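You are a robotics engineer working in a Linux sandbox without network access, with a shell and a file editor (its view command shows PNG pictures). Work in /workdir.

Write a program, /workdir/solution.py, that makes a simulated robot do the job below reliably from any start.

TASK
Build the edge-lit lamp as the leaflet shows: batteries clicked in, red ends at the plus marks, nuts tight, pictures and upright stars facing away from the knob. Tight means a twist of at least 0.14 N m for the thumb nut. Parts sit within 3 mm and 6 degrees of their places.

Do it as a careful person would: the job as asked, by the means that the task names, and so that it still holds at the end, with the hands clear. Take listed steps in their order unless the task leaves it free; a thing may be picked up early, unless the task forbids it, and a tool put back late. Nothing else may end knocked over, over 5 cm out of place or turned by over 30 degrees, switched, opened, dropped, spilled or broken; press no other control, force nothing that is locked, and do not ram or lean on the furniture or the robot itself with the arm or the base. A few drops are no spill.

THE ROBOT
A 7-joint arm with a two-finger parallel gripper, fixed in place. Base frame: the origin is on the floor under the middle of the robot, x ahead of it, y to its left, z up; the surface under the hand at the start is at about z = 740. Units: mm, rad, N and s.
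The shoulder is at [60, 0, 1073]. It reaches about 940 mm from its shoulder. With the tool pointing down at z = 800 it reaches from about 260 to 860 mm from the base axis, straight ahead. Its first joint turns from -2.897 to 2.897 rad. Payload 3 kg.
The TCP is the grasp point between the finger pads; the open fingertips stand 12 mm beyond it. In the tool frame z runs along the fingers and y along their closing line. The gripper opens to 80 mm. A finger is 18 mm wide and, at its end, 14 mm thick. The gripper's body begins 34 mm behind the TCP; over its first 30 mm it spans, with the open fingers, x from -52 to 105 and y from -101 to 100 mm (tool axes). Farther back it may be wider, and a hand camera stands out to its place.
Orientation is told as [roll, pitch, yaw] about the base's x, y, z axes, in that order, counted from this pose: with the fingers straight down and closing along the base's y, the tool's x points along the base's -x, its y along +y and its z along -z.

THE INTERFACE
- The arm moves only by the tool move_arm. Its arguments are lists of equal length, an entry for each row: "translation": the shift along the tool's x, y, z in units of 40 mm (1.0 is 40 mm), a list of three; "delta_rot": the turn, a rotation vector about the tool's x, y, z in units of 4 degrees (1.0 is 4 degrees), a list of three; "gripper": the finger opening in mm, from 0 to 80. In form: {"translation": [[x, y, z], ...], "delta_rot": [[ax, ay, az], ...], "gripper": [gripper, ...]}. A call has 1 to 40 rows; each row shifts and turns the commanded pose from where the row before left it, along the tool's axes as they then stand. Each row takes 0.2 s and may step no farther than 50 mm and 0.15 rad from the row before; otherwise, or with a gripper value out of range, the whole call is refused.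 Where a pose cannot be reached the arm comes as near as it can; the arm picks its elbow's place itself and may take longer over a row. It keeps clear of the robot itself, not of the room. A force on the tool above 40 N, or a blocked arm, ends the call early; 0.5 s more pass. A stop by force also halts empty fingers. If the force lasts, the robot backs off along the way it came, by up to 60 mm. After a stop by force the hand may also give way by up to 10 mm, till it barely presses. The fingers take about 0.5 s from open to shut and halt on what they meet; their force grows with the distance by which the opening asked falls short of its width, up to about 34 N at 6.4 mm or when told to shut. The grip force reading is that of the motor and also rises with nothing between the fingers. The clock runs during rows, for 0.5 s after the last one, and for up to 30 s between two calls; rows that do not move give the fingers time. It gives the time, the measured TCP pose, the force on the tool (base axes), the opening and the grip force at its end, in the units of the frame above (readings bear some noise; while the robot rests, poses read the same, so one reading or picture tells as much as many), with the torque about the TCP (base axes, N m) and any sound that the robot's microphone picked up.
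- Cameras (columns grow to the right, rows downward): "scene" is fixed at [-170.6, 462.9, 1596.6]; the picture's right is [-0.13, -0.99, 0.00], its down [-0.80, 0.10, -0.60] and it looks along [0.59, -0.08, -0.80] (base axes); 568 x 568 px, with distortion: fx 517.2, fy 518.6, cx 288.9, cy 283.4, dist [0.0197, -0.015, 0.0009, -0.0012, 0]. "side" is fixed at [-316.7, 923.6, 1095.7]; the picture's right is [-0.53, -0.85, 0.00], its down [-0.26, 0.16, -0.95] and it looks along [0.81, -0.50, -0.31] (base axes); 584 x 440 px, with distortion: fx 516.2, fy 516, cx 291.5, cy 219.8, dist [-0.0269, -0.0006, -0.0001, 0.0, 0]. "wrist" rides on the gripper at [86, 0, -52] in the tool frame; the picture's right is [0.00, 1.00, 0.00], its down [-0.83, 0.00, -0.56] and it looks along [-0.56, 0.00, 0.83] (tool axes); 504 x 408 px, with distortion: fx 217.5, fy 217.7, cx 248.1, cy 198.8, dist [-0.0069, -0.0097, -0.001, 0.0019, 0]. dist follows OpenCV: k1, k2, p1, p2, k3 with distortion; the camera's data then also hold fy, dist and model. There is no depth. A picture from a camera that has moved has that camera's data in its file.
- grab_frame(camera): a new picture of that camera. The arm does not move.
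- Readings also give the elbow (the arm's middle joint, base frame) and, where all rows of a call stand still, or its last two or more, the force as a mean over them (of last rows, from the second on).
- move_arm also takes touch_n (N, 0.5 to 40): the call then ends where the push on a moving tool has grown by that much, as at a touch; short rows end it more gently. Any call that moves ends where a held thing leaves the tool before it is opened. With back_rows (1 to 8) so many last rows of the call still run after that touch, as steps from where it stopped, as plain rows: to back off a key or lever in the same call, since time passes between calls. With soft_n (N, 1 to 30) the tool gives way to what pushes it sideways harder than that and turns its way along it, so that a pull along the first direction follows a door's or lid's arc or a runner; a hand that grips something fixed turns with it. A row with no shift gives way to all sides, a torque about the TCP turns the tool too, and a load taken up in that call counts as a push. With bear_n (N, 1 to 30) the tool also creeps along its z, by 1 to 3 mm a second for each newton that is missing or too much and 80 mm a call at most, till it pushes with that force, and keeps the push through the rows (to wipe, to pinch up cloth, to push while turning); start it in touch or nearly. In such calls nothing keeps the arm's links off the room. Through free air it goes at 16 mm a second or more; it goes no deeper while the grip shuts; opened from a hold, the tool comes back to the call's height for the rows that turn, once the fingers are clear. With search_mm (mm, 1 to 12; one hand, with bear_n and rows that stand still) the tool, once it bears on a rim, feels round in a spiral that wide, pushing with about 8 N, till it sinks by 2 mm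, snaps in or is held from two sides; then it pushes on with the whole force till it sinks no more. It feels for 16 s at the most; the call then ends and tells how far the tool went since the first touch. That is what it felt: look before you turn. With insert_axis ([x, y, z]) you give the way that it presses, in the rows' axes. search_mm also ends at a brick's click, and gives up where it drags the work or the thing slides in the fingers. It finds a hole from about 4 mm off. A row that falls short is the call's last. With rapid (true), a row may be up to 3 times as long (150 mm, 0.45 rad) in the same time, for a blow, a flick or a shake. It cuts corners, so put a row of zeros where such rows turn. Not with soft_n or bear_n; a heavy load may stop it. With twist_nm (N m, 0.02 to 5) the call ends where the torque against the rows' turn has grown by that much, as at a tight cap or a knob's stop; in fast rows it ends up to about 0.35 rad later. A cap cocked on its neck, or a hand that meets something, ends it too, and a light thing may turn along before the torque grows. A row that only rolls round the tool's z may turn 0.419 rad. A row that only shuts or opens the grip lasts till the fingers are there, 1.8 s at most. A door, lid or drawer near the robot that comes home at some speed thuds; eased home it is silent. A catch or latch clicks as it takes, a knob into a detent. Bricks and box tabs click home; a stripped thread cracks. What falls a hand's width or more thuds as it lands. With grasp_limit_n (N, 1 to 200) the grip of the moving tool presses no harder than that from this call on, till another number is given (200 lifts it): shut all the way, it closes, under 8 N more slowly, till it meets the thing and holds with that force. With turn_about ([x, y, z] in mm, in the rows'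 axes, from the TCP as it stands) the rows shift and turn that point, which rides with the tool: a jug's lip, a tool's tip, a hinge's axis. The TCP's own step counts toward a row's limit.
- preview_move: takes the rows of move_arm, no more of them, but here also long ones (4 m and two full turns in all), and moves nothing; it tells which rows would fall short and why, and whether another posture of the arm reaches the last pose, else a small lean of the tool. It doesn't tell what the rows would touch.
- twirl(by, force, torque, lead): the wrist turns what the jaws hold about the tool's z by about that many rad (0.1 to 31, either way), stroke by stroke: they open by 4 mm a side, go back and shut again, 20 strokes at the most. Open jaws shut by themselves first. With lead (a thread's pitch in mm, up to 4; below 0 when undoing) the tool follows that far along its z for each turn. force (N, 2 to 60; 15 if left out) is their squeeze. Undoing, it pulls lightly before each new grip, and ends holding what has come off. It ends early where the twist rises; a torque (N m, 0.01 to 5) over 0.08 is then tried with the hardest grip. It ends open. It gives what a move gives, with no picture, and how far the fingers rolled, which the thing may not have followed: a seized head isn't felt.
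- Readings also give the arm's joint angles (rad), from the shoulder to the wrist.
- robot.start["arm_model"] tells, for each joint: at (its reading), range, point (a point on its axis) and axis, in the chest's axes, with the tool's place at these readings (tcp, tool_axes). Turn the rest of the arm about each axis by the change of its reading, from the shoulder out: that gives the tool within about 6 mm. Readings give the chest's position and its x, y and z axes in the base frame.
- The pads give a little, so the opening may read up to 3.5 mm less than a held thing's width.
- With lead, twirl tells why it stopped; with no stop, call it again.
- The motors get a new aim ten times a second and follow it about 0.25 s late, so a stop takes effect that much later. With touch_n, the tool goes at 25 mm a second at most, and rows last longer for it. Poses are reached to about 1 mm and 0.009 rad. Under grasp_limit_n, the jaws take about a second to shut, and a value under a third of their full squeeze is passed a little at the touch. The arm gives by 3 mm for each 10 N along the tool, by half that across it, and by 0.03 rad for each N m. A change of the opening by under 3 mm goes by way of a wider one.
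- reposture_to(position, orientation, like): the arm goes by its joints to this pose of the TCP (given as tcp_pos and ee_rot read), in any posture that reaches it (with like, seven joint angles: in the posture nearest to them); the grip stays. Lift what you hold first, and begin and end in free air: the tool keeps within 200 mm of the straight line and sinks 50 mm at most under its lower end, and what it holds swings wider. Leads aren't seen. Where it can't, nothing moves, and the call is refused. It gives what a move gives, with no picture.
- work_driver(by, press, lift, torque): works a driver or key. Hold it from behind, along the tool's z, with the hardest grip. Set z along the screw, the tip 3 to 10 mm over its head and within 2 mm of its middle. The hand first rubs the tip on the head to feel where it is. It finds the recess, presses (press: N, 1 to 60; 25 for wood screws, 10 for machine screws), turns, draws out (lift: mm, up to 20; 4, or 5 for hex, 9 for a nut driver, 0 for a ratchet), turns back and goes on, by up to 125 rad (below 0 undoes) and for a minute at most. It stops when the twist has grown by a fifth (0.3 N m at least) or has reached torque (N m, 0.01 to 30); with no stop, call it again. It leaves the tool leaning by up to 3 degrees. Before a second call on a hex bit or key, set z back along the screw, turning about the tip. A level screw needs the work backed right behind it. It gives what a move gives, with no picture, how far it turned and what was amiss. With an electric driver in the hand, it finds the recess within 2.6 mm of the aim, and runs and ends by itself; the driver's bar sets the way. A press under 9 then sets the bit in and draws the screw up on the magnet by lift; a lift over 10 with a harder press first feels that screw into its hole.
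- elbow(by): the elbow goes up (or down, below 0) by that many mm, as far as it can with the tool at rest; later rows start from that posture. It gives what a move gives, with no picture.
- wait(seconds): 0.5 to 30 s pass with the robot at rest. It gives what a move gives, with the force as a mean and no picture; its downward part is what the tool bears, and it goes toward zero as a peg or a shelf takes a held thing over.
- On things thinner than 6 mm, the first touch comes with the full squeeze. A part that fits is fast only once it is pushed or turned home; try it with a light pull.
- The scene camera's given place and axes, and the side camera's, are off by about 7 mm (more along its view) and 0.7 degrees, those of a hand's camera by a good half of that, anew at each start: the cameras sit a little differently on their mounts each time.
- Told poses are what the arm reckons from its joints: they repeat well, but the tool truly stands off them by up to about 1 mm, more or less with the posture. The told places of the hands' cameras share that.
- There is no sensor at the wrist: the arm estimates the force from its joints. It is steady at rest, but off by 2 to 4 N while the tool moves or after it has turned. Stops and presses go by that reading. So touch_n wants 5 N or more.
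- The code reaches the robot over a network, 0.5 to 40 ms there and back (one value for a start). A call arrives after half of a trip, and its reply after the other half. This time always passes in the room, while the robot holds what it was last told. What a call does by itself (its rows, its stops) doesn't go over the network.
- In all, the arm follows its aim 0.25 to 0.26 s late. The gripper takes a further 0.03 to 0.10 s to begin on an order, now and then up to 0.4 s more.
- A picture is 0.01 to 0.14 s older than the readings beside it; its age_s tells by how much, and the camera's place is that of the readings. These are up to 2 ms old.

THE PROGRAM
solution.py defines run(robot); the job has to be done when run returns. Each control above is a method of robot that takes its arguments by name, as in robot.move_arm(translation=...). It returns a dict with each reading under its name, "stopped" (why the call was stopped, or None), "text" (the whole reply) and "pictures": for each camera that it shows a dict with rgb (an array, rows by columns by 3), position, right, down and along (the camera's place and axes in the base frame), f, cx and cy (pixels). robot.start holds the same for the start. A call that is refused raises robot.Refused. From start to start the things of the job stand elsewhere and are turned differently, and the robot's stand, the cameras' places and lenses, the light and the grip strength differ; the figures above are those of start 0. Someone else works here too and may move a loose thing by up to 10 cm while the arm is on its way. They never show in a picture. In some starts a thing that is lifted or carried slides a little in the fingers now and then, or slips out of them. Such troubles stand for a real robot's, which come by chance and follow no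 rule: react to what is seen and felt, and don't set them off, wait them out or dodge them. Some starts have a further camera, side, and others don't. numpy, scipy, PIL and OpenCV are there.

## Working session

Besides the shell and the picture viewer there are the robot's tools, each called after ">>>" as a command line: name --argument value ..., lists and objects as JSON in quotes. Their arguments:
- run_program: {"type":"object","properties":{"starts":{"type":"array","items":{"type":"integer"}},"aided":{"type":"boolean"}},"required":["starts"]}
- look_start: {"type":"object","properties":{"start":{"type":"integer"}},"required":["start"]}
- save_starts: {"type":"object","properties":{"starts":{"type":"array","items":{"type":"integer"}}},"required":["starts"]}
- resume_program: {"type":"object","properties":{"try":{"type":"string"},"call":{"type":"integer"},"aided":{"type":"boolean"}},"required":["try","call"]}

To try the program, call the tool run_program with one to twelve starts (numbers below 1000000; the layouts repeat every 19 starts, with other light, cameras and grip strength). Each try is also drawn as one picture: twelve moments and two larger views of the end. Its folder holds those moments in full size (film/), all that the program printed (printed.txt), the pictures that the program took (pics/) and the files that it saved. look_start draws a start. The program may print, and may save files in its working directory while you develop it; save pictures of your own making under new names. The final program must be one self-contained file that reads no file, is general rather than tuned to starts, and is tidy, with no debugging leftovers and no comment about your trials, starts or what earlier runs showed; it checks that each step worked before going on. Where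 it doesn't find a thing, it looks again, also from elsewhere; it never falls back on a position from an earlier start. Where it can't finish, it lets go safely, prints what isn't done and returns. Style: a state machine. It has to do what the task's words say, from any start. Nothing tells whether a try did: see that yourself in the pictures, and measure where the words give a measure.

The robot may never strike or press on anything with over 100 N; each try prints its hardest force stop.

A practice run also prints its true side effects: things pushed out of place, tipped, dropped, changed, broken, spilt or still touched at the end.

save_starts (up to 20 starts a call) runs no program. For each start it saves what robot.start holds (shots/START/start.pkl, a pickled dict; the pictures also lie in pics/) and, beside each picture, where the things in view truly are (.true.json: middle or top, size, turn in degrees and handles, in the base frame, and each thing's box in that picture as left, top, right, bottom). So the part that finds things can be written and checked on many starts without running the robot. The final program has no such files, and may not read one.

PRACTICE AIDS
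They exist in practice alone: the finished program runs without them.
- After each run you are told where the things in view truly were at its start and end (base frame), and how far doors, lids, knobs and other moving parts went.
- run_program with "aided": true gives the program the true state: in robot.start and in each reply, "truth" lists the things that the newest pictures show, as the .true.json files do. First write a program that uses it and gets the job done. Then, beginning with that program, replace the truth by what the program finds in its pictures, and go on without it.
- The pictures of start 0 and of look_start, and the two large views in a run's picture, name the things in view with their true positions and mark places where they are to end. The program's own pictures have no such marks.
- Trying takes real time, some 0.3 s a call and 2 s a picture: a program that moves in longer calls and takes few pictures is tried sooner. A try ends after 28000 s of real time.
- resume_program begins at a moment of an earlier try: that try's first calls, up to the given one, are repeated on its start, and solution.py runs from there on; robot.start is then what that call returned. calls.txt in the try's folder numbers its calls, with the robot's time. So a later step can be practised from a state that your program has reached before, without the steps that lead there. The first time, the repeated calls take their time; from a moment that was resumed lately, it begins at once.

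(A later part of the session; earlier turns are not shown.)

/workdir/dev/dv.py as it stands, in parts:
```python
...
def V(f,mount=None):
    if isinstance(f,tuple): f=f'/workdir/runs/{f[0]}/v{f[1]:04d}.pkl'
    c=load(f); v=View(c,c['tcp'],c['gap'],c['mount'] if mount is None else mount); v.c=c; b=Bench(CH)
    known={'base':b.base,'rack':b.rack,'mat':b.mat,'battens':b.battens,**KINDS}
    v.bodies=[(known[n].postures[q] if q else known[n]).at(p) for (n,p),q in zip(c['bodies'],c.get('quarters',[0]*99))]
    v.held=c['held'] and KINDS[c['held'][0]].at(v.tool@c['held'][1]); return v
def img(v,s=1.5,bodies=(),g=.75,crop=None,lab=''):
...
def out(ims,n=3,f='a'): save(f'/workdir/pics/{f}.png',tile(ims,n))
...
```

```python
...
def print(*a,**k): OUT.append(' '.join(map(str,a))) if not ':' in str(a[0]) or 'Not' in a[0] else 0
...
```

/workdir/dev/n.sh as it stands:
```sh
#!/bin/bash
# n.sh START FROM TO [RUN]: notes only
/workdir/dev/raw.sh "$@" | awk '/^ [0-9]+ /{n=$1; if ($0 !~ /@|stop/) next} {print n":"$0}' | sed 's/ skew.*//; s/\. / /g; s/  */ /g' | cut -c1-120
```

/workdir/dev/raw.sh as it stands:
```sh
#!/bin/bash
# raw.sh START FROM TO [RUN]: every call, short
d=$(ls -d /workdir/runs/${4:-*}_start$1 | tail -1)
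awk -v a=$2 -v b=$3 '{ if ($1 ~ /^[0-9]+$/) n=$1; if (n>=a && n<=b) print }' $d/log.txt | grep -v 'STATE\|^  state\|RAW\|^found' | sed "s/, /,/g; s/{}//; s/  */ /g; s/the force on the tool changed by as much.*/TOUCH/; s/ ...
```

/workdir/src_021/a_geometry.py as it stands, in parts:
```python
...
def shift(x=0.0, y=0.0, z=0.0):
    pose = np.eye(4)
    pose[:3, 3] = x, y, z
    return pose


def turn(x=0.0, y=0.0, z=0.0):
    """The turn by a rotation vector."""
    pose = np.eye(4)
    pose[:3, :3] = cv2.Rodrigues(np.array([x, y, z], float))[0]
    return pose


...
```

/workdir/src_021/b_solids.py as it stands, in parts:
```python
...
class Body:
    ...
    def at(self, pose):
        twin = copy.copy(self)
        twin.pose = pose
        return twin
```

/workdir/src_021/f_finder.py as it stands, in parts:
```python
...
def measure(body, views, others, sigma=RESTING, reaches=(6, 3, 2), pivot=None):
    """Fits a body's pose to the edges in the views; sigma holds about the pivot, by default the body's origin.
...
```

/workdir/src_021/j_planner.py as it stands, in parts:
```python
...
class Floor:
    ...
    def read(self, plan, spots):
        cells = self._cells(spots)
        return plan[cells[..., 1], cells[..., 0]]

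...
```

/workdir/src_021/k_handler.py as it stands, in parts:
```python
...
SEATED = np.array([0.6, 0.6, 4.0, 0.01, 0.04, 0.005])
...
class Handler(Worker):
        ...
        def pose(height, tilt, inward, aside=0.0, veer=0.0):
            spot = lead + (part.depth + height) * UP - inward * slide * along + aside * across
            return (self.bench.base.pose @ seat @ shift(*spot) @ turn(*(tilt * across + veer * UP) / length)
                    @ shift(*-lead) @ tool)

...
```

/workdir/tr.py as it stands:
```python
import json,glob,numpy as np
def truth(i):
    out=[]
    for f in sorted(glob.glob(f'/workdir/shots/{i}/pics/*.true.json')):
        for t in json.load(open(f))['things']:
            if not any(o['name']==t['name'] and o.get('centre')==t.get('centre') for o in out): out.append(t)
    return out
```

```bash
cd /workdir && cat > dev/t.py <<'E'
exec(open('/workdir/dev/dv.py').read())
ims=[]
for n in (79,100,119,250,452,476,485,488):
    v=V(('021_start61',n)); ims.append(img(v,.95,lab=str(n)))
out(ims,4)
E
python dev/t.py; dev/raw.sh 61 62 79 021;  dev/raw.sh 61 83 100 021
```

```text
 62 m 5 [74.3,561.9,783.3] [-0.002,0.0,2.353] F[1.0,-0.1,-0.2] g28.3/0.0 
 63 m 7 {8.0} [74.2,562.4,762.3] [-0.004,0.0,2.353] F[0.4,-0.9,0.9] g28.3/0.1 
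 64 m 2 GRIP [74.2,562.4,762.2] [-0.002,0.0,2.353] F[0.4,-0.5,0.9] g13.1/30.2 
 65 m 5 [73.6,562.4,797.0] [-0.002,0.0,2.353] F[0.9,0.5,0.3] g13.1/30.8 
 66 m 2 [73.3,562.2,842.8] [-0.002,0.0,2.353] F[-1.5,-0.4,-1.3] g13.1/30.8 
 67 repo 0 [394.7,536.8,843.8] [-0.197,0.002,2.381] F[-1.3,-0.5,0.6] g13.1/31.1 
 68 m 7 [394.6,537.4,788.4] [-0.197,0.002,2.381] F[-1.4,0.0,0.3] g13.1/30.8 
 69 picture
 seen base [-0.1 0.2 0.3 -0.6 -1. -0.6] 0.96
 held [-0.6 0.2 0.6 0.9 -0.9 1.4] 0.96
 70 m 40 [394.2,537.7,776.7] [-0.201,0.037,2.389] F[-1.0,0.9,0.1] g13.1/31.0 
 71 m 18 [394.5,536.9,775.3] [-0.196,0.0,2.381] F[-0.8,-0.2,1.1] g13.1/30.5 
 entered [-0.7 -0.2 0.7 -3.1 -1.1 0.2]
 72 m 2 {8.0} [394.6,537.2,773.9] [-0.197,-0.002,2.381] F[0.2,-0.5,2.8] g13.1/31.3 
 short -1.2
 73 m 2 [394.5,536.8,776.0] [-0.195,0.002,2.381] F[0.6,-0.2,-1.5] g13.1/30.8 
 74 m 2 GRIP [394.6,536.8,776.1] [-0.195,0.002,2.381] F[0.9,0.2,-0.3] g25.3/0.2 
 75 m 4 [392.5,534.6,805.9] [-0.195,0.002,2.381] F[-1.5,-1.0,-1.8] g25.3/0.1 
 76 m 1 [392.5,534.6,818.0] [-0.195,0.0,2.381] F[0.6,0.3,0.0] g25.3/0.1 
 77 repo 0 [431.8,588.4,939.3] [-0.004,0.3,1.003] F[0.7,-1.2,-1.6] g25.3/0.0 
 78 m 2 [431.8,588.4,939.2] [-0.003,0.3,1.005] F[0.6,-1.1,-1.7] g25.3/0.0 
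 79 picture
 seen base [ 0.1 -3.4 -0.1 -0.1 -0.1 -3.6] 0.98
 SEATED blue bar [ 0. -0.2 0.4 6.7 0. 0.6] 0.96
STEP 2 green bar cost 0.1 grip [ 0. 0. 22.] [ 0. 0. -1.] -1.0 skew [0. 0. 0.]
 83 m 5 [85.6,622.3,783.2] [-0.002,0.002,2.526] F[-0.5,-1.8,-0.7] g28.3/0.1 
 84 m 7 {8.0} [85.7,622.4,761.2] [-0.002,0.002,2.526] F[0.5,1.8,-0.1] g28.3/0.1 
 85 m 2 GRIP [85.7,622.4,761.3] [-0.002,0.002,2.526] F[0.7,1.7,-0.2] g13.1/31.0 
 86 m 5 [85.8,622.2,797.3] [-0.002,0.002,2.526] F[2.6,2.0,-0.6] g13.1/31.0 
 87 m 1 [85.6,622.1,823.7] [-0.002,0.004,2.526] F[2.1,2.0,-0.2] g13.1/30.4 
 88 repo 0 [440.1,585.0,824.6] [-0.199,0.001,-0.763] F[1.2,1.5,2.1] g13.1/30.8 
 89 m 5 [440.6,585.4,787.0] [-0.199,0.002,-0.761] F[1.9,2.1,2.3] g13.1/30.5 
 90 picture
 seen base [ 0.3 -0.1 0.2 -0.1 0.2 -0.7] 0.87
 held [-0.5 0.2 0.4 -0.3 -4.7 1.8] 0.94
 91 m 40 [441.0,584.6,776.3] [-0.197,0.037,-0.759] F[1.4,1.8,1.7] g13.1/31.1 
 92 m 18 [440.7,585.2,774.3] [-0.205,0.009,-0.765] F[0.2,0.4,2.5] g13.1/31.3 
 entered [-1.2 -0.1 0.9 4.7 3.8 -1.1]
 93 m 2 {8.0} [440.3,585.4,773.3] [-0.203,0.005,-0.764] F[-1.2,-2.1,3.5] g13.1/31.1 
 short -1.0
 94 m 2 [440.7,585.2,775.2] [-0.202,0.011,-0.764] F[0.8,-0.4,-1.3] g13.1/30.9 
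 95 m 2 GRIP [440.9,585.4,776.3] [-0.202,0.009,-0.763] F[2.8,-0.9,1.0] g25.1/0.0 
 96 m 3 [442.3,588.0,805.6] [-0.202,0.009,-0.764] F[1.0,-0.8,0.4] g25.3/0.1 
 97 m 1 [442.3,588.1,818.3] [-0.202,0.009,-0.764] F[-0.5,-1.6,0.6] g25.3/0.1 
 98 repo 0 [434.0,591.2,939.0] [-0.002,0.297,1.005] F[-1.8,-1.4,-1.0] g25.3/0.1 
 99 m 2 [433.8,591.3,938.8] [-0.002,0.297,1.005] F[-1.5,-1.5,-0.8] g25.3/0.0 
 100 picture
 seen base [-0.3 0.6 -0.1 -0.1 0.1 0.9] 0.97
 SEATED green bar [-0.1 0.5 -2.3 -4.4 -0.7 -0.1] 0.96
STEP 3 battery cost 1.5 grip [0. 0. 5.] [ 0. 0. -1.] 1.0 skew [0. 0. 0.]
```

View /workdir/pics/a.png

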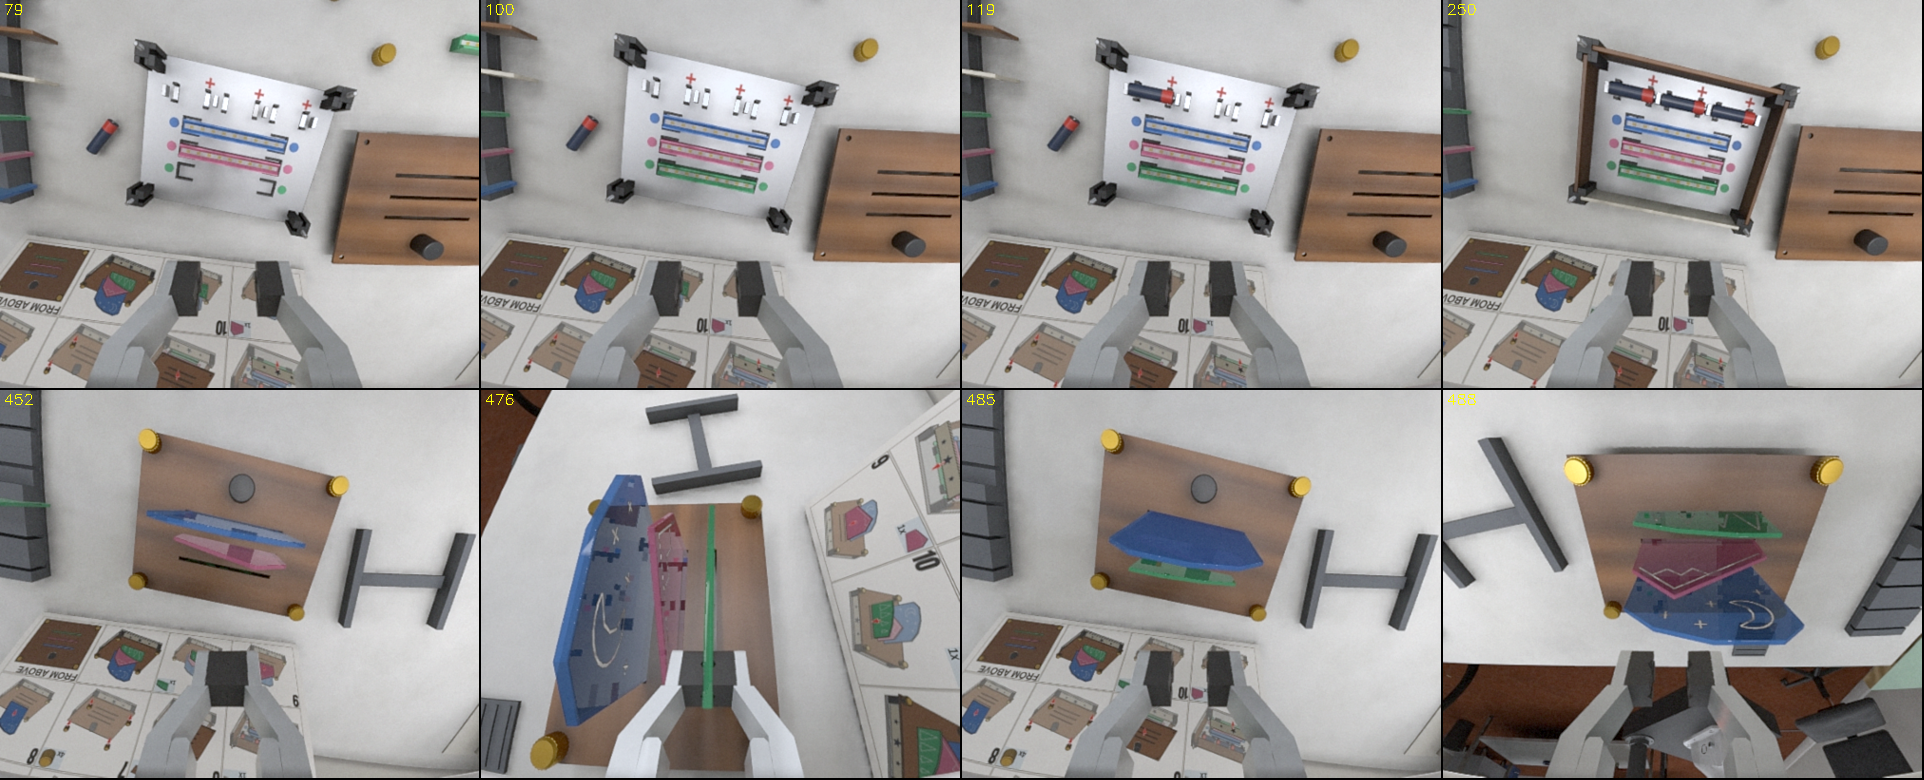

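```bash
cd /workdir && cat > dev/t.py <<'E'
exec(open('/workdir/dev/dv.py').read())
ims=[]
for n in (455,471,476,485):
    v=V(('021_start61',n)); bs=[b for b in v.bodies if b.name.endswith('pane')]
    ims.append(img(v,1.2,bs,lab=str(n)))
    for b in bs:
        print(n,b.name,[(round(r,2),round(measure(b.at(b.pose@shift(z=10)@turn(x=r)@shift(z=-10)),[v],[o for o in v.bodies if o is not b],SEATED,(4,2))[1],2)) for r in (-.1,-.05,0,.05,.1,.15,.2,.25)])
out(ims,4)
E
python dev/t.py; dev/raw.sh 61 453 485 021
```

```text
455 green pane [(-0.1, np.float64(0.31)), (-0.05, np.float64(0.49)), (0, np.float64(0.95)), (0.05, np.float64(0.7)), (0.1, np.float64(0.26)), (0.15, np.float64(0.12)), (0.2, np.float64(0.1)), (0.25, np.float64(0.08))]
455 blue pane [(-0.1, np.float64(0.3)), (-0.05, np.float64(0.34)), (0, np.float64(1.0)), (0.05, np.float64(0.99)), (0.1, np.float64(0.37)), (0.15, np.float64(0.33)), (0.2, np.float64(0.3)), (0.25, 0.0)]
455 pink pane [(-0.1, np.float64(0.13)), (-0.05, np.float64(0.75)), (0, np.float64(0.81)), (0.05, np.float64(0.74)), (0.1, np.float64(0.1)), (0.15, np.float64(0.01)), (0.2, 0.0), (0.25, 0.0)]
471 blue pane [(-0.1, np.float64(0.03)), (-0.05, np.float64(0.05)), (0, np.float64(0.06)), (0.05, np.float64(0.07)), (0.1, np.float64(0.17)), (0.15, np.float64(0.72)), (0.2, 0.0), (0.25, 0.0)]
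471 pink pane [(-0.1, 0.0), (-0.05, np.float64(0.21)), (0, np.float64(0.68)), (0.05, np.float64(0.21)), (0.1, 0.0), (0.15, 0.0), (0.2, 0.0), (0.25, np.float64(0.11))]
476 blue pane [(-0.1, 0.0), (-0.05, np.float64(0.02)), (0, np.float64(0.05)), (0.05, np.float64(0.07)), (0.1, np.float64(0.19)), (0.15, np.float64(0.82)), (0.2, np.float64(0.05)), (0.25, 0.0)]
476 pink pane [(-0.1, 0.0), (-0.05, np.float64(0.24)), (0, np.float64(0.69)), (0.05, np.float64(0.22)), (0.1, 0.0), (0.15, 0.0), (0.2, 0.0), (0.25, np.float64(0.12))]
485 blue pane [(-0.1, 0.0), (-0.05, 0.0), (0, np.float64(0.02)), (0.05, np.float64(0.1)), (0.1, np.float64(0.2)), (0.15, np.float64(1.0)), (0.2, np.float64(0.31)), (0.25, np.float64(0.22))]
485 pink pane [(-0.1, 0.0), (-0.05, 0.0), (0, np.float64(0.18)), (0.05, np.float64(0.0)), (0.1, 0.0), (0.15, 0.0), (0.2, 0.0), (0.25, 0.0)]
485 green pane [(-0.1, np.float64(0.01)), (-0.05, np.float64(0.97)), (0, np.float64(0.97)), (0.05, np.float64(0.95)), (0.1, np.float64(0.49)), (0.15, np.float64(0.09)), (0.2, 0.0), (0.25, 0.0)]
 453 repo 0 [414.4,532.7,976.0] [0.005,0.001,-2.354] F[0.6,-1.4,1.0] g0.0/24.0 
 454 m 2 [414.3,532.7,975.8] [0.005,0.0,-2.354] F[0.5,-1.3,0.8] g0.0/24.4 
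 455 picture
 seen deck [-0.1 -0.3 0.6 0. -0.1 0.7] 0.95
 456 m 5 [414.2,533.0,944.4] [0.005,0.0,-2.356] F[2.1,-0.2,1.0] g0.0/24.2 
 457 m 12 {10} [414.3,533.4,927.2] [0.003,0.003,-2.356] F[-1.1,0.0,5.1] g0.0/24.2 
 458 m 4 [414.0,532.6,954.2] [0.005,0.001,-2.356] F[-1.7,-1.8,-1.5] g0.0/23.8 
 PROUD blue pane 0.6955030806191189
STEP 17 green pane cost 2.5 grip [-50. 0. 74.] [ 0.81 -0. -0.58] 0.6 skew [0. 0. 0.]
 459 m 1 [413.9,532.6,966.4] [0.005,0.001,-2.356] F[0.0,-1.2,-1.0] g0.0/24.3 
 460 repo 0 [607.3,386.8,970.3] [0.0,0.949,2.403] F[-2.9,0.0,-1.8] g0.0/23.8 
 461 m 11 [607.0,387.3,864.6] [0.001,0.949,2.405] F[-4.2,-0.6,-0.4] g0.0/25.0 
 462 picture
 seen rack [-0.1 -0.3 -0.3 1.5 -0. 0.1] 0.85
 463 m 5 [607.2,386.1,841.5] [0.001,0.949,2.405] F[-2.2,0.2,-1.0] g17.9/0.0 
 464 m 7 {8.0} [607.1,386.4,819.3] [0.001,0.949,2.405] F[1.0,-0.1,0.5] g17.9/0.1 
 465 m 2 GRIP [607.1,386.5,819.4] [0.002,0.948,2.404] F[1.2,-0.3,0.8] g3.7/30.7 
 466 m 5 [606.7,387.0,854.5] [0.004,0.948,2.405] F[-0.9,2.2,-2.1] g3.5/31.3 
 467 m 6 [606.3,386.2,1029.0] [0.004,0.948,2.405] F[-0.2,0.1,0.2] g3.5/31.2 
 468 repo 0 [512.8,429.1,959.9] [-0.035,0.276,0.752] F[2.4,-0.5,0.6] g3.5/31.0 
 469 repo 0 [476.1,550.9,1028.1] [-0.07,0.949,-0.836] F[1.7,-2.7,3.7] g3.5/31.1 
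 470 m 16 [475.6,550.7,871.6] [-0.07,0.948,-0.841] F[1.3,-1.3,3.1] g3.5/30.4 
 471 picture
 seen deck [1. 0.2 0.1 0.1 0.1 0.4] 0.85
 472 m 1 [479.3,556.6,870.7] [-0.07,0.948,-0.84] F[1.6,-0.4,2.9] g3.5/31.1 
 473 m 9 {14} [480.3,557.5,863.6] [-0.07,0.95,-0.839] F[-0.3,-1.1,1.6] g3.7/30.9 @ 9:TOUCH
 level 0.5
 474 m 1 [480.0,556.6,868.8] [-0.071,0.948,-0.842] F[0.2,0.1,-0.2] g3.5/31.0 
 475 m 2 [474.1,551.3,872.1] [-0.068,0.948,-0.833] F[0.8,-1.7,-0.6] g3.5/31.2 
 476 picture
 seen deck [-0.3 0. 0.2 0.1 0.2 0.3] 0.86
 held [ 0.4 0.1 0.2 -0.9 0.1 6.2] 0.83
 477 m 40 [474.2,555.1,862.2] [-0.061,0.913,-0.808] F[0.2,-4.6,1.3] g3.7/31.3 
 478 m 18 [474.7,552.6,859.5] [-0.063,0.951,-0.825] F[1.8,-1.3,1.0] g3.5/31.3 
 entered [0.6 0.1 1.5 1.8 1.8 0. ]
 479 m 10 {8.0} [475.0,552.1,842.6] [-0.07,0.953,-0.831] F[-1.7,-1.7,-0.9] g3.7/31.1 
 short -2.5
 480 m 2 GRIP [474.8,553.0,842.8] [-0.063,0.949,-0.827] F[0.5,-1.0,-1.4] g15.6/0.1 
 481 m 3 [475.2,553.0,872.5] [-0.065,0.95,-0.827] F[-1.1,-1.2,0.1] g15.6/0.1 
 482 m 1 [475.7,553.2,890.4] [-0.066,0.95,-0.829] F[-2.4,-1.9,-0.9] g15.6/0.0 
 483 repo 0 [432.9,593.3,973.0] [-0.002,0.304,1.01] F[-2.6,0.2,-4.9] g15.6/0.0 
 484 m 2 [432.8,593.3,973.0] [-0.002,0.304,1.007] F[-2.1,0.3,-4.4] g15.6/0.1 
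 485 picture
 seen deck [-0.4 -0.1 0.1 -0.2 0. -1. ] 1.0
 SEATED nut [-0.1 -0.1 0.3 0.4 -3.2 0. ] 0.55
 SEATED nut [-0.2 0.4 -0.1 -1. -8.5 -0. ] 0.56
 SEATED nut [ 0.2 0.2 0.7 -0.2 8.3 0. ] 0.59
 SEATED nut [ 0.2 -0.1 1.4 0.6 3.7 0. ] 0.65
 SEATED blue pane [ 0. -0.5 -0.1 -28.3 0.5 1.5] 0.23
 SEATED pink pane [ 0. -0. 0.3 -0.7 -9.6 -0.4] 0.17
 SEATED green pane [ 0.7 -0.6 -0.9 -2.5 10.5 -3.6] 0.99
```

```bash
cd /workdir && for s in 63 65 67 59; do echo "== $s"; grep -n "^STEP 1[1-4]" runs/021_start$s/log.txt | head -1; dev/n.sh $s 240 470 021 | awk '/STEP 11/{f=1} f' | grep -v "seen deck\|SEATED nut \[[^]]*\] 0.[5-9]\|SEATED nut .*1.0\|entered" | head -48; done
```

```text
== 63
450:STEP 11 nut  cost 0.0 grip [ 0.  0. 15.] [ 0.  0. -1.] -0.5 skew [0. 0. 0.]
277:STEP 11 nut cost 0.0 grip [ 0 0 15.] [ 0 0 -1.] -0.5
280: seen nut [-0.7 0.7 0.2 -0 0 43.6] 1.0
288: held [-0.2 0.1 -0 -0.3 0.2 -0 ] 0.92
290: short 0.2
295: rolled 37.7
300:STEP 12 nut cost 0.0 grip [ 0 0 15.] [ 0 0 -1.] -0.5
303: seen nut [-0.8 0.8 0.1 0.1 0.2 33 ] 1.0
307:SETBACK the nut slipped out of the fingers
312: found [(1,[252.0,495.0,740.0],0.6),(0,[111.0,501.0,740.0],0.0)]
315: SEATED nut [-0 0 0 0 0 0.] 0.0
315:STEP 12 nut cost 0.0 grip [ 0 0 15.] [ 0 0 -1.] -0.5
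318: seen nut [ -0.9 -0.1 0 0 0.1 -20.4] 1.0
318: posture 0 1.0 [-0 -0.1 0 0 0 14.8]
326: held [-0.2 0 0.1 -0 0.2 -0 ] 0.88
328: 328 m 2 {8.0} [312.3,675.8,811.0] [0.002,-0.002,0.559] F[-0.1,-0.7,-0.4] g19.8/42.5 @ 2:TOUCH
328: short 0.3
333: rolled 37.8
338:STEP 13 nut cost 1.4 grip [ 0 0 15.] [ 0 0 -1.] -0.5
341: seen nut [-0.2 -0.7 0.2 0.1 0.1 57.4] 1.0
341: posture 0 1.0 [-0 -0 0.1 0 0 57.6]
349: held [-0.5 0.1 0.3 -0.2 1 0 ] 1.0
351: short 0.2
356: rolled 37.7
361: SEATED nut [-0 -0 -1.4 0.1 -0.8 0 ] 0.35
361: SEATED nut [-0.2 -0.3 -0.5 0.7 -7.9 -0 ] 0.48
371:STEP 14 nut cost 0.0 grip [ 0 0 15.] [ 0 0 -1.] -1.0
374: seen nut [-1.1 0.1 0.2 -0.1 -0 60.5] 1.0
374: posture 0 1.0 [-0.1 0 0.2 0 0 58.7]
382: held [ 0.1 0 0.1 -0 0.3 0 ] 0.5
382: slid [ -3.3 0 3.1 -0 -15.1 -0 ] 0.85
384: held [-0.2 0 0.2 -0.1 0.7 -0 ] 0.77
384: slid [-0.7 0 0.8 -0.1 -7.3 -0 ] 0.77
386: 386 m 2 {8.0} [56.9,627.9,813.8] [0.002,0.012,0.286] F[0.3,-0.4,0.3] g19.8/41.9 @ 2:TOUCH
386: short 0.4
391:SETBACK the nut did not get tight
402:SETBACK the nut was not gripped
413: PROUD nut -1.8962114133331625
419:SETBACK the nut was not gripped
430: PROUD nut -1.8962114133331625
436:SETBACK the nut was not gripped
447: PROUD nut -1.8962114133331625
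453:SETBACK the nut was not gripped
464: PROUD nut -1.9962114133330715
470:SETBACK the nut was not gripped
== 65
577:STEP 11 nut  cost 0.0 grip [ 0.  0. 15.] [ 0.  0. -1.] -1.0 skew [0. 0. 0.]
369:STEP 11 nut cost 0.0 grip [ 0 0 15.] [ 0 0 -1.] -1.0
372: seen nut [-0.5 0.4 -0.1 0 -0 50.4] 1.0
377:SETBACK the nut slipped out of the fingers
382: found [(0,[325.0,436.0,740.0],0.0),(0,[351.0,472.0,740.0],-0.0),(0,[273.0,485.0,740.0],-0.0),(0,[218.0,636.0,740.0]
382:STEP 11 nut cost 0.0 grip [ 0 0 15.] [ 0 0 -1.] -0.9
385: seen nut [ 0.1 0.2 0 0 0 22.7] 1.0
385: posture 0 1.0 [ 0 0 -0 0 0 26.6]
393: held [-0.5 0 0.1 -0.1 0.4 0 ] 1.0
395: short -0.3
400: rolled 37.6
405:STEP 12 nut cost 0.0 grip [ 0 0 15.] [ 0 0 -1.] -1.0
408: seen nut [-0.1 0.1 -0.1 0.1 -0 38.6] 1.0
408: posture 0 1.0 [-0 0 -0 0 0 50.4]
416: held [-0.5 0 0.3 -0 1 0 ] 1.0
418: short 0.2
423: rolled 37.4
428:STEP 13 nut cost 0.0 grip [ 0 0 15.] [ 0 0 -1.] -1.0
431: seen nut [ 0.5 -0 0.7 -0.1 0 -113.9] 1.0
431: posture 0 1.0 [ -0.4 0 0.4 0 0 -31 ]
439: held [-0.2 0 0.1 -0.1 0.6 0 ] 0.82
439: slid [-1.4 0 0.2 -0.1 87.5 0 ] 1.0
441: held [ 0.3 -0 -0.2 0 -1 0 ] 0.93
443: 443 m 2 {8.0} [504.1,416.0,814.0] [-0.002,-0.091,-0.646] F[-0.5,-0.5,1.7] g19.9/34.7 @ 2:TOUCH
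443: short 4.3
444: 444 m 4 {8.0} [504.2,416.0,814.0] [-0.002,-0.091,-0.646] F[0.1,-0.5,1.2] g19.9/35.0 @ 4:TOUCH
444: short 4.3
444:SETBACK the nut did not go in
451: held [ 0 0 -0.1 -0 -0.4 0 ] 0.92
453: 453 m 2 {8.0} [503.9,415.8,814.0] [0.0,-0.084,-0.641] F[-1.3,-0.3,1.9] g19.7/34.9 @ 2:TOUCH
453: short 4.4
454: 454 m 4 {8.0} [504.1,415.9,814.0] [0.0,-0.084,-0.641] F[-0.7,-0.9,1.3] g19.7/34.7 @ 4:TOUCH
454: short 4.4
454:SETBACK the nut did not go in
461: held [ 0.1 0 -0.1 -0 -0.5 -0 ] 0.86
463: short 4.4
464: short 4.4
464:SETBACK the nut did not go in
470: 470 m 7 {6} [217.8,636.3,756.8] [0.003,-0.085,0.0] F[0.3,0.2,-0.2] g19.7/35.5 @ 7:TOUCH
== 67
479:STEP 11 nut  cost 0.0 grip [ 0.  0. 15.] [ 0.  0. -1.] -0.9 skew [0. 0. 0.]
296:STEP 11 nut cost 0.0 grip [ 0 0 15.] [ 0 0 -1.] -0.9
299: seen nut [ 0.1 -0.1 0 0.1 0 54.4] 1.0
307: held [-0.7 0 0.1 -0 0.3 0 ] 0.93
309: short 0.2
314: rolled 42.7
319:STEP 12 nut cost 0.4 grip [ 0 0 15.] [ 0 0 -1.] 1.0
322: seen nut [ 0.3 0.1 0.3 -0.1 -0 55.1] 1.0
330: held [-0.8 -0 0.3 0.2 0.9 -0 ] 0.92
332: short 0.1
337: rolled 37.3
342:STEP 13 nut cost 0.6 grip [ 0 0 15.] [ 0 0 -1.] -0.5
345: seen nut [ 1 -0.1 0.3 0 0.1 66 ] 1.0
353: held [-0.1 -0.1 0.3 0.2 1.2 -0 ] 1.0
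355: 355 m 2 {8.0} [522.8,387.2,810.0] [-0.004,0.003,0.29] F[-1.9,-1.7,0.6] g20.0/35.9 @ 2:TOUCH
355: short 0.5
358: 358 twir 0 {by:31,force:60,torque:0.19,lead:0.8} [522.9,386.4,816.2] [-0.011,0.004,0.229] F[-1.1,-1.3,0.0] g0.0/27.
360:SETBACK the nut did not get tight
374: rolled 0.2
385: PROUD nut 0.4986014474014837
388: found []
398: pull 150 []
401: seen rack [-0.3 0.3 -0.5 1.7 -0 1.6] 0.99
409: seen rack [ 2.2 6.3 -0.2 1 -0.8 74.3] 0.77
409:SETBACK the nut cant be reached
414: found []
424:SETBACK the nut cant be reached
429: found []
439:SETBACK the nut cant be reached
451:SETBACK the nut cant be reached
456: found []
466:SETBACK the nut cant be reached
== 59
481:STEP 11 nut  cost 0.0 grip [ 0.  0. 15.] [ 0.  0. -1.] -1.0 skew [0. 0. 0.]
301:STEP 11 nut cost 0.0 grip [ 0 0 15.] [ 0 0 -1.] -1.0
304: seen nut [ 0.7 0.9 0.3 0.1 -0 48.5] 1.0
312: held [-0.1 0 0.2 -0.1 0.8 -0 ] 0.75
312: slid [-0.9 -0 0.4 -0 58.4 0 ] 0.75
314: short 0.4
319: rolled 37.9
324:STEP 12 nut cost 0.0 grip [ 0 0 15.] [ 0 0 -1.] -0.5
327: seen nut [ 1.2 0.8 0.3 0 0.1 -5.9] 1.0
335: held [-0.1 0.1 0.1 -0.2 0.2 0 ] 0.92
337: short 0.5
342: rolled 38.0
347:STEP 13 nut cost 0.0 grip [ 0 0 15.] [ 0 0 -1.] -0.9
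350: seen nut [-1.3 -0.6 0.2 -0 0.1 52.9] 0.97
358: held [ 0.1 0 0.3 -0.1 0.9 0 ] 0.91
360: 360 m 2 {8.0} [530.4,386.9,810.2] [0.002,0.0,-0.131] F[-0.1,0.1,-0.8] g19.9/28.2 @ 2:TOUCH
360: short 0.2
365: rolled 37.8
370: SEATED nut [-0.1 -0.4 -1.2 0.8 -3.3 0 ] 0.45
370:STEP 14 nut cost 1.3 grip [ 0 0 15.] [ 0 0 -1.] -0.5
373: seen nut [0 0 0 0 0 0.] 0.0
373:SETBACK the nut is not where it was
378: found [(0,[692.0,526.0,740.0],0.0)]
378:SETBACK the nut cant be reached
383: found []
393:STEP 14 nut PARK cost 0.9 grip [ 0 0 17.] [ 0.21 0.12 -0.97] 0.8
396: seen nut [-1.4 -1 0 -0 -0 21.1] 0.95
396: posture 0 0.95 [ 0 0.1 0 0 0 -30.1]
405: 405 m 7 {6} [403.2,379.9,757.5] [-0.002,0.25,-2.622] F[-0.6,0.6,1.5] g19.9/28.1 @ 7:TOUCH
407:STEP 14 nut cost 0.0 grip [ 0 0 15.] [ 0 0 -1.] -0.5
411: seen nut [-0 0.1 0.3 -0 0 -5.3] 1.0
411: posture 0 1.0 [-0.1 -0.2 0.2 0 0 -5.8]
419: held [-0.3 -0.1 0.3 0.2 1.2 0 ] 1.0
421: 421 m 2 {8.0} [363.1,509.8,810.2] [-0.004,0.0,0.38] F[-1.4,-3.1,1.3] g19.9/28.2 @ 2:TOUCH
421: short 0.4
426: rolled 38.6
431:STEP 15 blue pane cost 0.0 grip [ 0 0 142.] [ 0 0 -1.] -1.0
434: seen rack [-0.3 -0.3 -0.5 -1 -0.1 -2.2] 0.74
444: level 0.2
447: held [ -1.9 0 0.1 0.4 -13.5 7.7] 0.93
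450: 450 m 15 {8.0} [501.2,522.0,905.2] [-0.001,0.009,-0.635] F[1.1,-0.8,1.7] g3.8/27.9 @ 15:TOUCH
450: short 0.3
456: SEATED nut [-0.1 -0 -0 0.3 -4.6 0 ] 0.48
456: SEATED blue pane [ -0.8 0.5 -0.6 -28.3 -7.8 -1.3] 1.0
463: STRAIGHT blue pane 0.6029158355015625
466: SEATED blue pane [-0.8 0.4 -1.1 2.7 -5.9 -2.5] 1.0
466:STEP 16 pink pane cost 0.6 grip [ 21 0 109.] [-0.3 0 -0.96] -1.0
469: seen rack [ 0.1 0.1 0.2 -1.8 0.3 0.1] 0.98
```

```bash
cd /workdir && f(){ awk -v a=$2 -v b=$3 '{ if ($1 ~ /^[0-9]+$/) n=$1; if (n>=a && n<=b) print }' runs/021_start$1/log.txt | grep -v "RAW\|STATE" | sed 's/, /,/g; s/  */ /g' | cut -c1-330; }; f 63 375 392; echo; f 67 352 361; f 67 372 376; echo; f 67 331 337; echo; f 67 309 314
```

```text
 375 t1107.4 move 5 {} [156.2,414.8,777.8] [0.0,-0.002,-0.004] F[-0.2,-1.1,-0.6] T[-0.24,-0.26,-0.05] g35.1/0.1 
 376 t1109.3 move 7 {'touch_n': 8.0} [156.2,414.5,755.8] [0.0,-0.002,-0.004] F[0.1,1.1,0.1] T[0.0,-0.03,0.13] g35.1/0.0 
 377 t1110.4 move 2 {'grasp_limit_n': 200.0} [156.2,414.5,755.7] [0.0,-0.002,-0.004] F[0.3,0.9,0.0] T[-0.04,0.0,0.13] g19.8/42.7 
 378 t1111.9 move 5 {} [156.3,414.5,790.9] [-0.002,-0.002,-0.004] F[-0.4,0.2,-2.2] T[0.07,-0.08,-0.06] g19.8/42.6 
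 379 t1112.9 move 2 {} [155.9,414.2,836.1] [-0.002,-0.002,-0.004] F[0.3,0.3,-1.9] T[0.08,0.15,-0.2] g19.8/42.1 
 380 t1114.8 repo 0 {} [60.1,629.2,835.1] [-0.003,0.0,0.288] F[0.3,0.1,-0.4] T[0.12,0.22,-0.02] g19.8/41.9 
 381 t1115.9 move 3 {} [60.4,629.3,821.9] [-0.003,0.0,0.286] F[0.4,0.7,0.5] T[0.14,0.1,0.0] g19.8/41.8 
 382 picture
 seen deck [-0.2 -0.2 -0. 0.1 -0.1 -0.3] 0.94
 held [ 0.1 0. 0.1 -0. 0.3 0. ] 0.5
 slid [ -3.3 0. 3.1 -0. -15.1 -0. ] 0.85
 383 t1116.9 move 2 {} [57.5,628.2,825.5] [0.002,0.012,0.286] F[0.6,0.3,-1.0] T[0.22,0.17,0.01] g19.8/42.9 
 384 picture
 seen deck [-0.2 0. 0. 0.1 -0. 0.7] 0.94
 held [-0.2 0. 0.2 -0.1 0.7 -0. ] 0.77
 slid [-0.7 0. 0.8 -0.1 -7.3 -0. ] 0.77
 385 t1122.6 move 25 {} [56.8,628.0,814.5] [0.002,0.012,0.286] F[-0.1,0.3,-0.3] T[0.15,0.07,0.09] g19.8/42.3 
 entered [ 0.4 -0. -0.1 -2.2 -2.4 5.1]
 386 t1123.9 move 2 {'touch_n': 8.0} [56.9,627.9,813.8] [0.002,0.012,0.286] F[0.3,-0.4,0.3] T[0.02,0.04,-0.06] g19.8/41.9 stopped in row 2: the force on the tool changed by as much as was asked; the commanded pose now lies on the row's line,as far along as the tool got
 short 0.4
 387 t1141.6 twir 0 {'by': 31,'force': 60,'torque': 0.19,'lead': 0.8} [56.7,628.2,811.4] [0.011,-0.007,2.382] F[-0.9,3.0,3.4] T[-0.39,-0.08,-0.17] g0.0/32.6 fingers rolled: 1.047 | strokes: 1 | stopped: the grip shut on nothing
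 388 t1143.6 twir 0 {'by': 31,'force': 60,'torque': 0.19,'lead': 0.8} [56.7,628.2,811.4] [0.011,-0.007,2.382] F[-0.8,2.9,3.2] T[-0.36,-0.07,-0.16] g0.0/32.8 fingers rolled: 0.0 | strokes: 0 | stopped: the jaws are shut,and hold nothing
 389 t1145.6 twir 0 {'by': 31,'force': 60,'torque': 0.19,'lead': 0.8} [56.7,628.2,811.4] [0.011,-0.007,2.382] F[-0.8,2.7,3.1] T[-0.38,-0.06,-0.18] g0.0/32.3 fingers rolled: 0.0 | strokes: 0 | stopped: the jaws are shut,and hold nothing
 390 t1147.6 twir 0 {'by': 31,'force': 60,'torque': 0.165,'lead': 0.8} [56.7,628.2,811.4] [0.011,-0.007,2.382] F[-0.9,2.7,2.9] T[-0.36,-0.08,-0.19] g0.0/32.2 fingers rolled: 0.0 | strokes: 0 | stopped: the jaws are shut,and hold nothing
 391 t1149.6 twir 0 {'by': 31,'force': 60,'torque': 0.145,'lead': 0.8} [56.7,628.2,811.4] [0.011,-0.007,2.382] F[-0.8,2.7,3.0] T[-0.36,-0.07,-0.18] g0.0/32.8 fingers rolled: 0.0 | strokes: 0 | stopped: the jaws are shut,and hold nothing
SETBACK the nut did not get tight
 392 t1150.7 move 2 {'grasp_limit_n': 200.0} [56.7,628.2,811.4] [0.011,-0.007,2.382] F[-1.0,2.6,3.1] T[-0.34,-0.09,-0.17] g3.9/0.0 

 352 t946.1 move 3 {} [523.5,387.5,821.8] [-0.004,0.002,0.29] F[0.0,-0.1,-0.2] T[0.05,-0.07,0.16] g20.0/36.5 
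 353 picture
 seen deck [ 0.3 -0.3 0.4 0.7 -0.4 1. ] 0.97
 held [-0.1 -0.1 0.3 0.2 1.2 -0. ] 1.0
 354 t951.7 move 25 {} [522.8,387.2,810.0] [-0.004,0.003,0.29] F[-1.2,0.1,-1.2] T[-0.02,0.12,-0.14] g20.0/35.6 
 entered [ 0.9 0. 0.5 4.2 4.2 -3.2]
 355 t953.0 move 2 {'touch_n': 8.0} [522.8,387.2,810.0] [-0.004,0.003,0.29] F[-1.9,-1.7,0.6] T[-0.07,0.0,0.06] g20.0/35.9 stopped in row 2: the force on the tool changed by as much as was asked; the commanded pose now lies on the row's line,as far along as the tool got
 short 0.5
 356 t1015.5 twir 0 {'by': 31,'force': 60,'torque': 0.19,'lead': 0.8} [523.1,386.4,812.8] [0.01,-0.007,-1.648] F[1.4,1.3,0.2] T[-0.02,-0.15,-0.08] g31.5/0.1 fingers rolled: 17.628 | strokes: 7
 357 t1082.4 twir 0 {'by': 31,'force': 60,'torque': 0.19,'lead': 0.8} [522.9,387.0,814.5] [-0.007,-0.009,-1.663] F[1.2,0.6,-0.1] T[0.12,-0.2,-0.05] g31.0/0.1 fingers rolled: 15.708 | strokes: 6
 358 t1107.4 twir 0 {'by': 31,'force': 60,'torque': 0.19,'lead': 0.8} [522.9,386.4,816.2] [-0.011,0.004,0.229] F[-1.1,-1.3,0.0] T[0.1,-0.26,0.0] g0.0/27.4 stopped: the force on the tool passed its limit at 40 N (the readings are from after the stop); the commanded pose is now the measured one | fingers rolled: 4.102 | strokes: 3
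 359 t1109.4 twir 0 {'by': 31,'force': 60,'torque': 0.165,'lead': 0.0} [523.0,386.5,816.4] [-0.009,0.003,0.232] F[-0.9,-1.2,-0.4] T[0.06,-0.14,0.01] g0.0/27.1 fingers rolled: 0.0 | strokes: 0 | stopped: the jaws are shut,and hold nothing
 360 t1111.4 twir 0 {'by': 31,'force': 60,'torque': 0.145,'lead': 0.0} [523.0,386.5,816.4] [-0.009,0.003,0.232] F[-1.0,-1.0,-0.3] T[0.02,-0.14,0.0] g0.0/27.3 fingers rolled: 0.0 | strokes: 0 | stopped: the jaws are shut,and hold nothing
SETBACK the nut did not get tight
 361 t1112.5 move 2 {'grasp_limit_n': 200.0} [523.0,386.5,816.4] [-0.009,0.003,0.232] F[-1.0,-1.1,-0.3] T[0.07,-0.12,0.03] g12.0/0.0 
 372 t1136.4 twir 0 {'by': 31,'force': 60,'torque': 0.19,'lead': 0.8} [522.7,385.7,804.9] [0.0,-0.002,-1.112] F[-0.1,0.4,-0.3] T[-0.08,0.01,-0.23] g32.0/0.0 fingers rolled: 0.209 | strokes: 2 | stopped: the twist at the wrist rose to the torque asked for
 373 t1137.5 move 2 {'grasp_limit_n': 200.0} [522.3,385.7,804.7] [0.0,-0.002,-1.112] F[-0.1,1.0,-0.3] T[-0.09,0.15,-0.2] g20.0/36.1 
 374 t1138.8 move 4 {} [522.4,385.4,805.0] [0.0,-0.003,-1.41] F[0.8,1.6,0.3] T[0.02,-0.1,-0.27] g20.0/36.0 
 rolled 0.2
 375 t1139.9 move 2 {'grasp_limit_n': 200.0} [522.4,385.3,805.0] [0.0,-0.003,-1.41] F[-0.1,1.1,0.4] T[-0.06,-0.05,-0.14] g32.0/0.1 
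 376 t1141.0 move 3 {} [522.6,385.5,834.3] [0.002,-0.002,-1.41] F[0.8,2.1,-0.3] T[-0.24,0.07,-0.38] g32.0/0.2 

 331 t767.3 move 25 {} [630.1,503.4,809.6] [0.0,0.0,2.388] F[1.8,-0.8,-1.4] T[0.13,0.24,-0.09] g19.8/35.8 
 entered [ 0.2 0.4 0.9 0.2 0.9 -0.5]
 332 t768.2 move 2 {'touch_n': 8.0} [630.1,503.4,809.6] [0.0,0.0,2.388] F[-1.1,-1.7,3.0] T[-0.08,-0.02,0.02] g19.8/36.1 
 short 0.1
 333 t831.3 twir 0 {'by': 31,'force': 60,'torque': 0.19,'lead': 0.8} [629.9,501.7,814.4] [0.012,0.005,-1.281] F[3.5,3.8,1.1] T[-0.21,-0.42,-0.31] g31.5/0.1 fingers rolled: 19.373 | strokes: 7
 334 t896.2 twir 0 {'by': 31,'force': 60,'torque': 0.19,'lead': 0.8} [629.7,500.4,814.9] [0.018,0.005,-1.299] F[4.1,3.4,1.4] T[-0.23,-0.28,-0.24] g31.0/0.0 fingers rolled: 15.708 | strokes: 6
 335 t924.8 twir 0 {'by': 31,'force': 60,'torque': 0.19,'lead': 0.8} [630.6,501.2,813.2] [0.008,-0.016,-0.059] F[2.6,1.7,0.2] T[-0.04,-0.28,-0.34] g31.0/0.0 fingers rolled: 2.251 | strokes: 3 | stopped: the twist at the wrist rose to the torque asked for
 336 t925.9 move 2 {'grasp_limit_n': 200.0} [630.6,501.3,813.2] [0.008,-0.016,-0.059] F[3.1,2.1,0.3] T[0.11,-0.35,-0.29] g19.0/36.0 
 337 t927.2 move 4 {} [631.1,501.2,813.4] [0.012,-0.016,-0.349] F[4.8,2.3,0.4] T[-0.27,-0.24,-0.11] g19.0/35.6 
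 rolled 37.3

 309 t538.4 move 2 {'touch_n': 8.0} [478.5,644.3,809.3] [0.0,0.0,-0.223] F[-3.2,-2.9,3.5] T[-0.12,-0.16,0.05] g19.8/36.4 
 short 0.2
 310 t598.7 twir 0 {'by': 31,'force': 60,'torque': 0.19,'lead': 0.8} [478.5,644.6,812.8] [0.014,-0.004,-0.932] F[0.4,0.3,0.5] T[0.06,-0.16,-0.09] g31.5/0.1 fingers rolled: 16.406 | strokes: 6
 311 t659.0 twir 0 {'by': 31,'force': 60,'torque': 0.19,'lead': 0.8} [478.5,645.5,815.6] [0.01,-0.003,-0.935] F[-0.3,0.8,1.7] T[-0.05,-0.1,0.02] g31.0/0.0 fingers rolled: 15.708 | strokes: 6
 312 t735.7 twir 0 {'by': 31,'force': 60,'torque': 0.19,'lead': 0.8} [479.2,645.8,811.6] [0.002,-0.005,-2.288] F[-1.2,-2.1,-1.0] T[0.2,0.24,0.09] g31.0/0.0 fingers rolled: 10.542 | strokes: 8 | stopped: the twist at the wrist rose to the torque asked for
 313 t736.8 move 2 {'grasp_limit_n': 200.0} [479.2,645.7,811.6] [0.002,-0.005,-2.288] F[-1.6,-1.3,-1.0] T[0.19,0.06,0.12] g19.0/36.0 
 314 t738.1 move 4 {} [479.3,645.8,811.7] [0.003,-0.004,-2.586] F[-2.3,-3.4,-0.7] T[0.07,-0.02,0.22] g19.2/36.1 
 rolled 42.7
```

```bash
cd /workdir && ls runs/021_start63/v0[34]*.pkl | tr '\n' ' ' | sed 's#runs/021_start63/##g; s/.pkl//g'; echo; ls runs/021_start65/v0[345]*.pkl | tr '\n' ' ' | sed 's#runs/021_start65/##g; s/.pkl//g'; echo; ls runs/021_start67/v0[34]*.pkl | tr '\n' ' ' | sed 's#runs/021_start67/##g; s/.pkl//g'; echo; dev/n.sh 65 470 640 021 | grep -v "seen deck\|entered" | head -40
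```

```text
v0300 v0303 v0312 v0315 v0318 v0326 v0338 v0341 v0349 v0361 v0365 v0368 v0371 v0374 v0382 v0384 v0396 v0399 v0407 v0410 v0416 v0424 v0427 v0433 v0441 v0444 v0450 v0458 v0461 v0467 v0475 v0478 v0484 v0492 v0495 
v0303 v0312 v0316 v0319 v0322 v0325 v0328 v0331 v0334 v0339 v0343 v0346 v0349 v0352 v0360 v0369 v0372 v0382 v0385 v0393 v0405 v0408 v0416 v0428 v0431 v0439 v0441 v0448 v0451 v0458 v0461 v0476 v0484 v0486 v0493 v0496 v0504 v0507 v0522 v0530 v0532 v0539 v0542 v0550 v0553 v0567 v0575 v0577 v0584 v0587 v0594 v0597 v0599 
v0307 v0319 v0322 v0330 v0342 v0345 v0353 v0365 v0368 v0379 v0382 v0388 v0392 v0395 v0398 v0401 v0409 v0414 v0418 v0421 v0424 v0429 v0433 v0436 v0439 v0445 v0448 v0451 v0456 v0460 v0463 v0466 v0471 v0475 v0478 v0481 v0486 v0490 v0493 v0496 
470: 470 m 7 {6} [217.8,636.3,756.8] [0.003,-0.085,0.0] F[0.3,0.2,-0.2] g19.7/35.5 @ 7:TOUCH
472:STEP 13 nut cost 0.0 grip [ 0 0 15.] [ 0 0 -1.] -1.0
476: seen nut [-1.1 0.3 0.4 0 -0 -7.5] 1.0
476: posture 0 1.0 [-0.1 -0 0.2 0 0 -0.2]
484: held [0 0 0 0 0 0.] 0.0
484: slid [-1.2 0 2.9 -0.2 82.1 -0 ] 1.0
486: held [-0.3 0 0.2 -0 0.6 0 ] 0.83
486: slid [-0.6 -0 0.2 -0 21.8 0 ] 0.82
488: 488 m 2 {8.0} [501.6,417.8,816.8] [0.002,-0.08,-0.641] F[-0.4,-1.3,1.3] g19.7/35.2 @ 2:TOUCH
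488: short 4.2
489: 489 m 4 {8.0} [501.6,418.1,816.8] [0.002,-0.08,-0.641] F[-0.6,-0.2,1.5] g19.7/35.4 @ 4:TOUCH
489: short 4.2
489:SETBACK the nut did not go in
496: held [-0.1 -0.1 0.1 0.3 0.2 0 ] 0.92
498: short 4.1
499: short 4.3
499:SETBACK the nut did not go in
507: held [-0.2 -0 0.1 0.1 0.4 0 ] 0.92
509: short 4.1
510: short 4.1
510:SETBACK the nut did not go in
516: 516 m 7 {6} [214.9,636.6,759.8] [-0.002,-0.084,0.006] F[-0.5,-1.2,-0.6] g19.7/34.5 @ 7:TOUCH
518:STEP 13 nut cost 0.0 grip [ 0 0 15.] [ 0 0 -1.] -1.0
522: seen nut [-1.8 0.1 0.3 -0 -0 -6.3] 1.0
522: posture 0 1.0 [ 0 -0 0.1 0 0 20.7]
530: held [ 0.1 0 0.2 -0.1 0.7 0 ] 0.57
530: slid [-2.1 0 1 0 85.2 -0 ] 1.0
532: held [ 0.2 -0 -0.2 0.1 -0.8 0 ] 0.92
534: 534 m 2 {8.0} [503.1,416.6,814.2] [0.002,-0.083,-0.642] F[-1.0,-0.8,1.6] g19.7/34.9 @ 2:TOUCH
534: short 4.2
535: 535 m 4 {8.0} [503.1,416.7,814.2] [0.002,-0.083,-0.642] F[0.0,-0.2,1.2] g19.7/35.0 @ 4:TOUCH
535: short 4.2
535:SETBACK the nut did not go in
542: held [ 0.2 -0 -0.1 0 -0.7 0 ] 0.93
544: short 4.2
545: short 4.2
545:SETBACK the nut did not go in
553: held [-0.1 0 0 -0 0.3 -0 ] 0.71
553: slid [-0.1 0 -0.2 -0.1 19.1 -0 ] 0.71
555: 555 m 2 {8.0} [504.5,415.1,814.5] [0.002,-0.083,-0.648] F[-1.3,-1.0,1.6] g19.7/34.6 @ 2:TOUCH
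```

```bash
cd /workdir && cat > dev/t.py <<'E'
exec(open('/workdir/dev/dv.py').read())
ims=[]
for s,n in ((65,416),(65,439),(65,484),(65,530),(63,382),(63,384)):
    v=V((f'021_start{s}',n)); ims.append(img(v,3,[v.held],lab=f'{s} {n}',crop=(190,170,310,300)))
for s,n in ((65,428),(65,448),(63,396),(63,399),(67,388),(67,414)):
    v=V((f'021_start{s}',n)); ims.append(img(v,.95,lab=f'{s} {n}',crop=(62,0,441,408)))
ims=[cv2.resize(i,(360,390)) for i in ims]
out(ims,6)
E
python dev/t.py; dev/n.sh 65 255 369 021 | grep -v "entered" | awk '/star panel/{f=1} f' | head -40
```

```text
292:STEP 9 star panel cost 1.7 grip [76 0 29.] [-0.3 0 -0.96] 1.0
295: seen rack [-0.1 0.1 -0.3 1.4 -0.8 -1 ] 0.87
303: seen base [-0.4 0.3 0 -0.1 -0.5 -2.8] 0.55
303: held [-1.2 0.1 -0 -0.1 0.1 -0.8] 0.32
303: sheet 2.0 -1.5 0.0 0
306: 306 m 19 {8.0} [483.4,433.8,780.4] [0.003,-0.304,2.492] F[-1.8,-1.1,1.5] g3.2/34.9 @ 19:TOUCH
306: short 1.0
312: seen base [ 0.5 -0.3 -0.1 -0.1 0 2.3] 0.8
312: SEATED star panel [ -0 0.6 -1.1 9 -11.6 -0.2] 0.94
334:SETBACK no deck was found
339: seen base [-0.1 0.4 -0.1 -0.2 -0.1 -0.3] 0.77
349:STEP 10 deck cost 1.9 grip [ 0 52 22.] [ 0 0.61 -0.8 ] 0.0
352: seen deck [-0.8 0.1 0.1 -0.6 -1.4 2.5] 0.93
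360: held [-0.2 0.1 -0.1 -1.6 -3.5 -1 ] 0.82
360: slid [-0.2 0.1 -0.1 -1.6 -4 -1.1] 0.81
363: short 0.3
369: seen deck [ 0.5 -0.2 0.4 0 -0.1 -2.4] 1.0
369: SEATED deck [-0 -0 0.5 0 -0.4 -0 ] 1.0
369:STEP 11 nut cost 0.0 grip [ 0 0 15.] [ 0 0 -1.] -1.0
```

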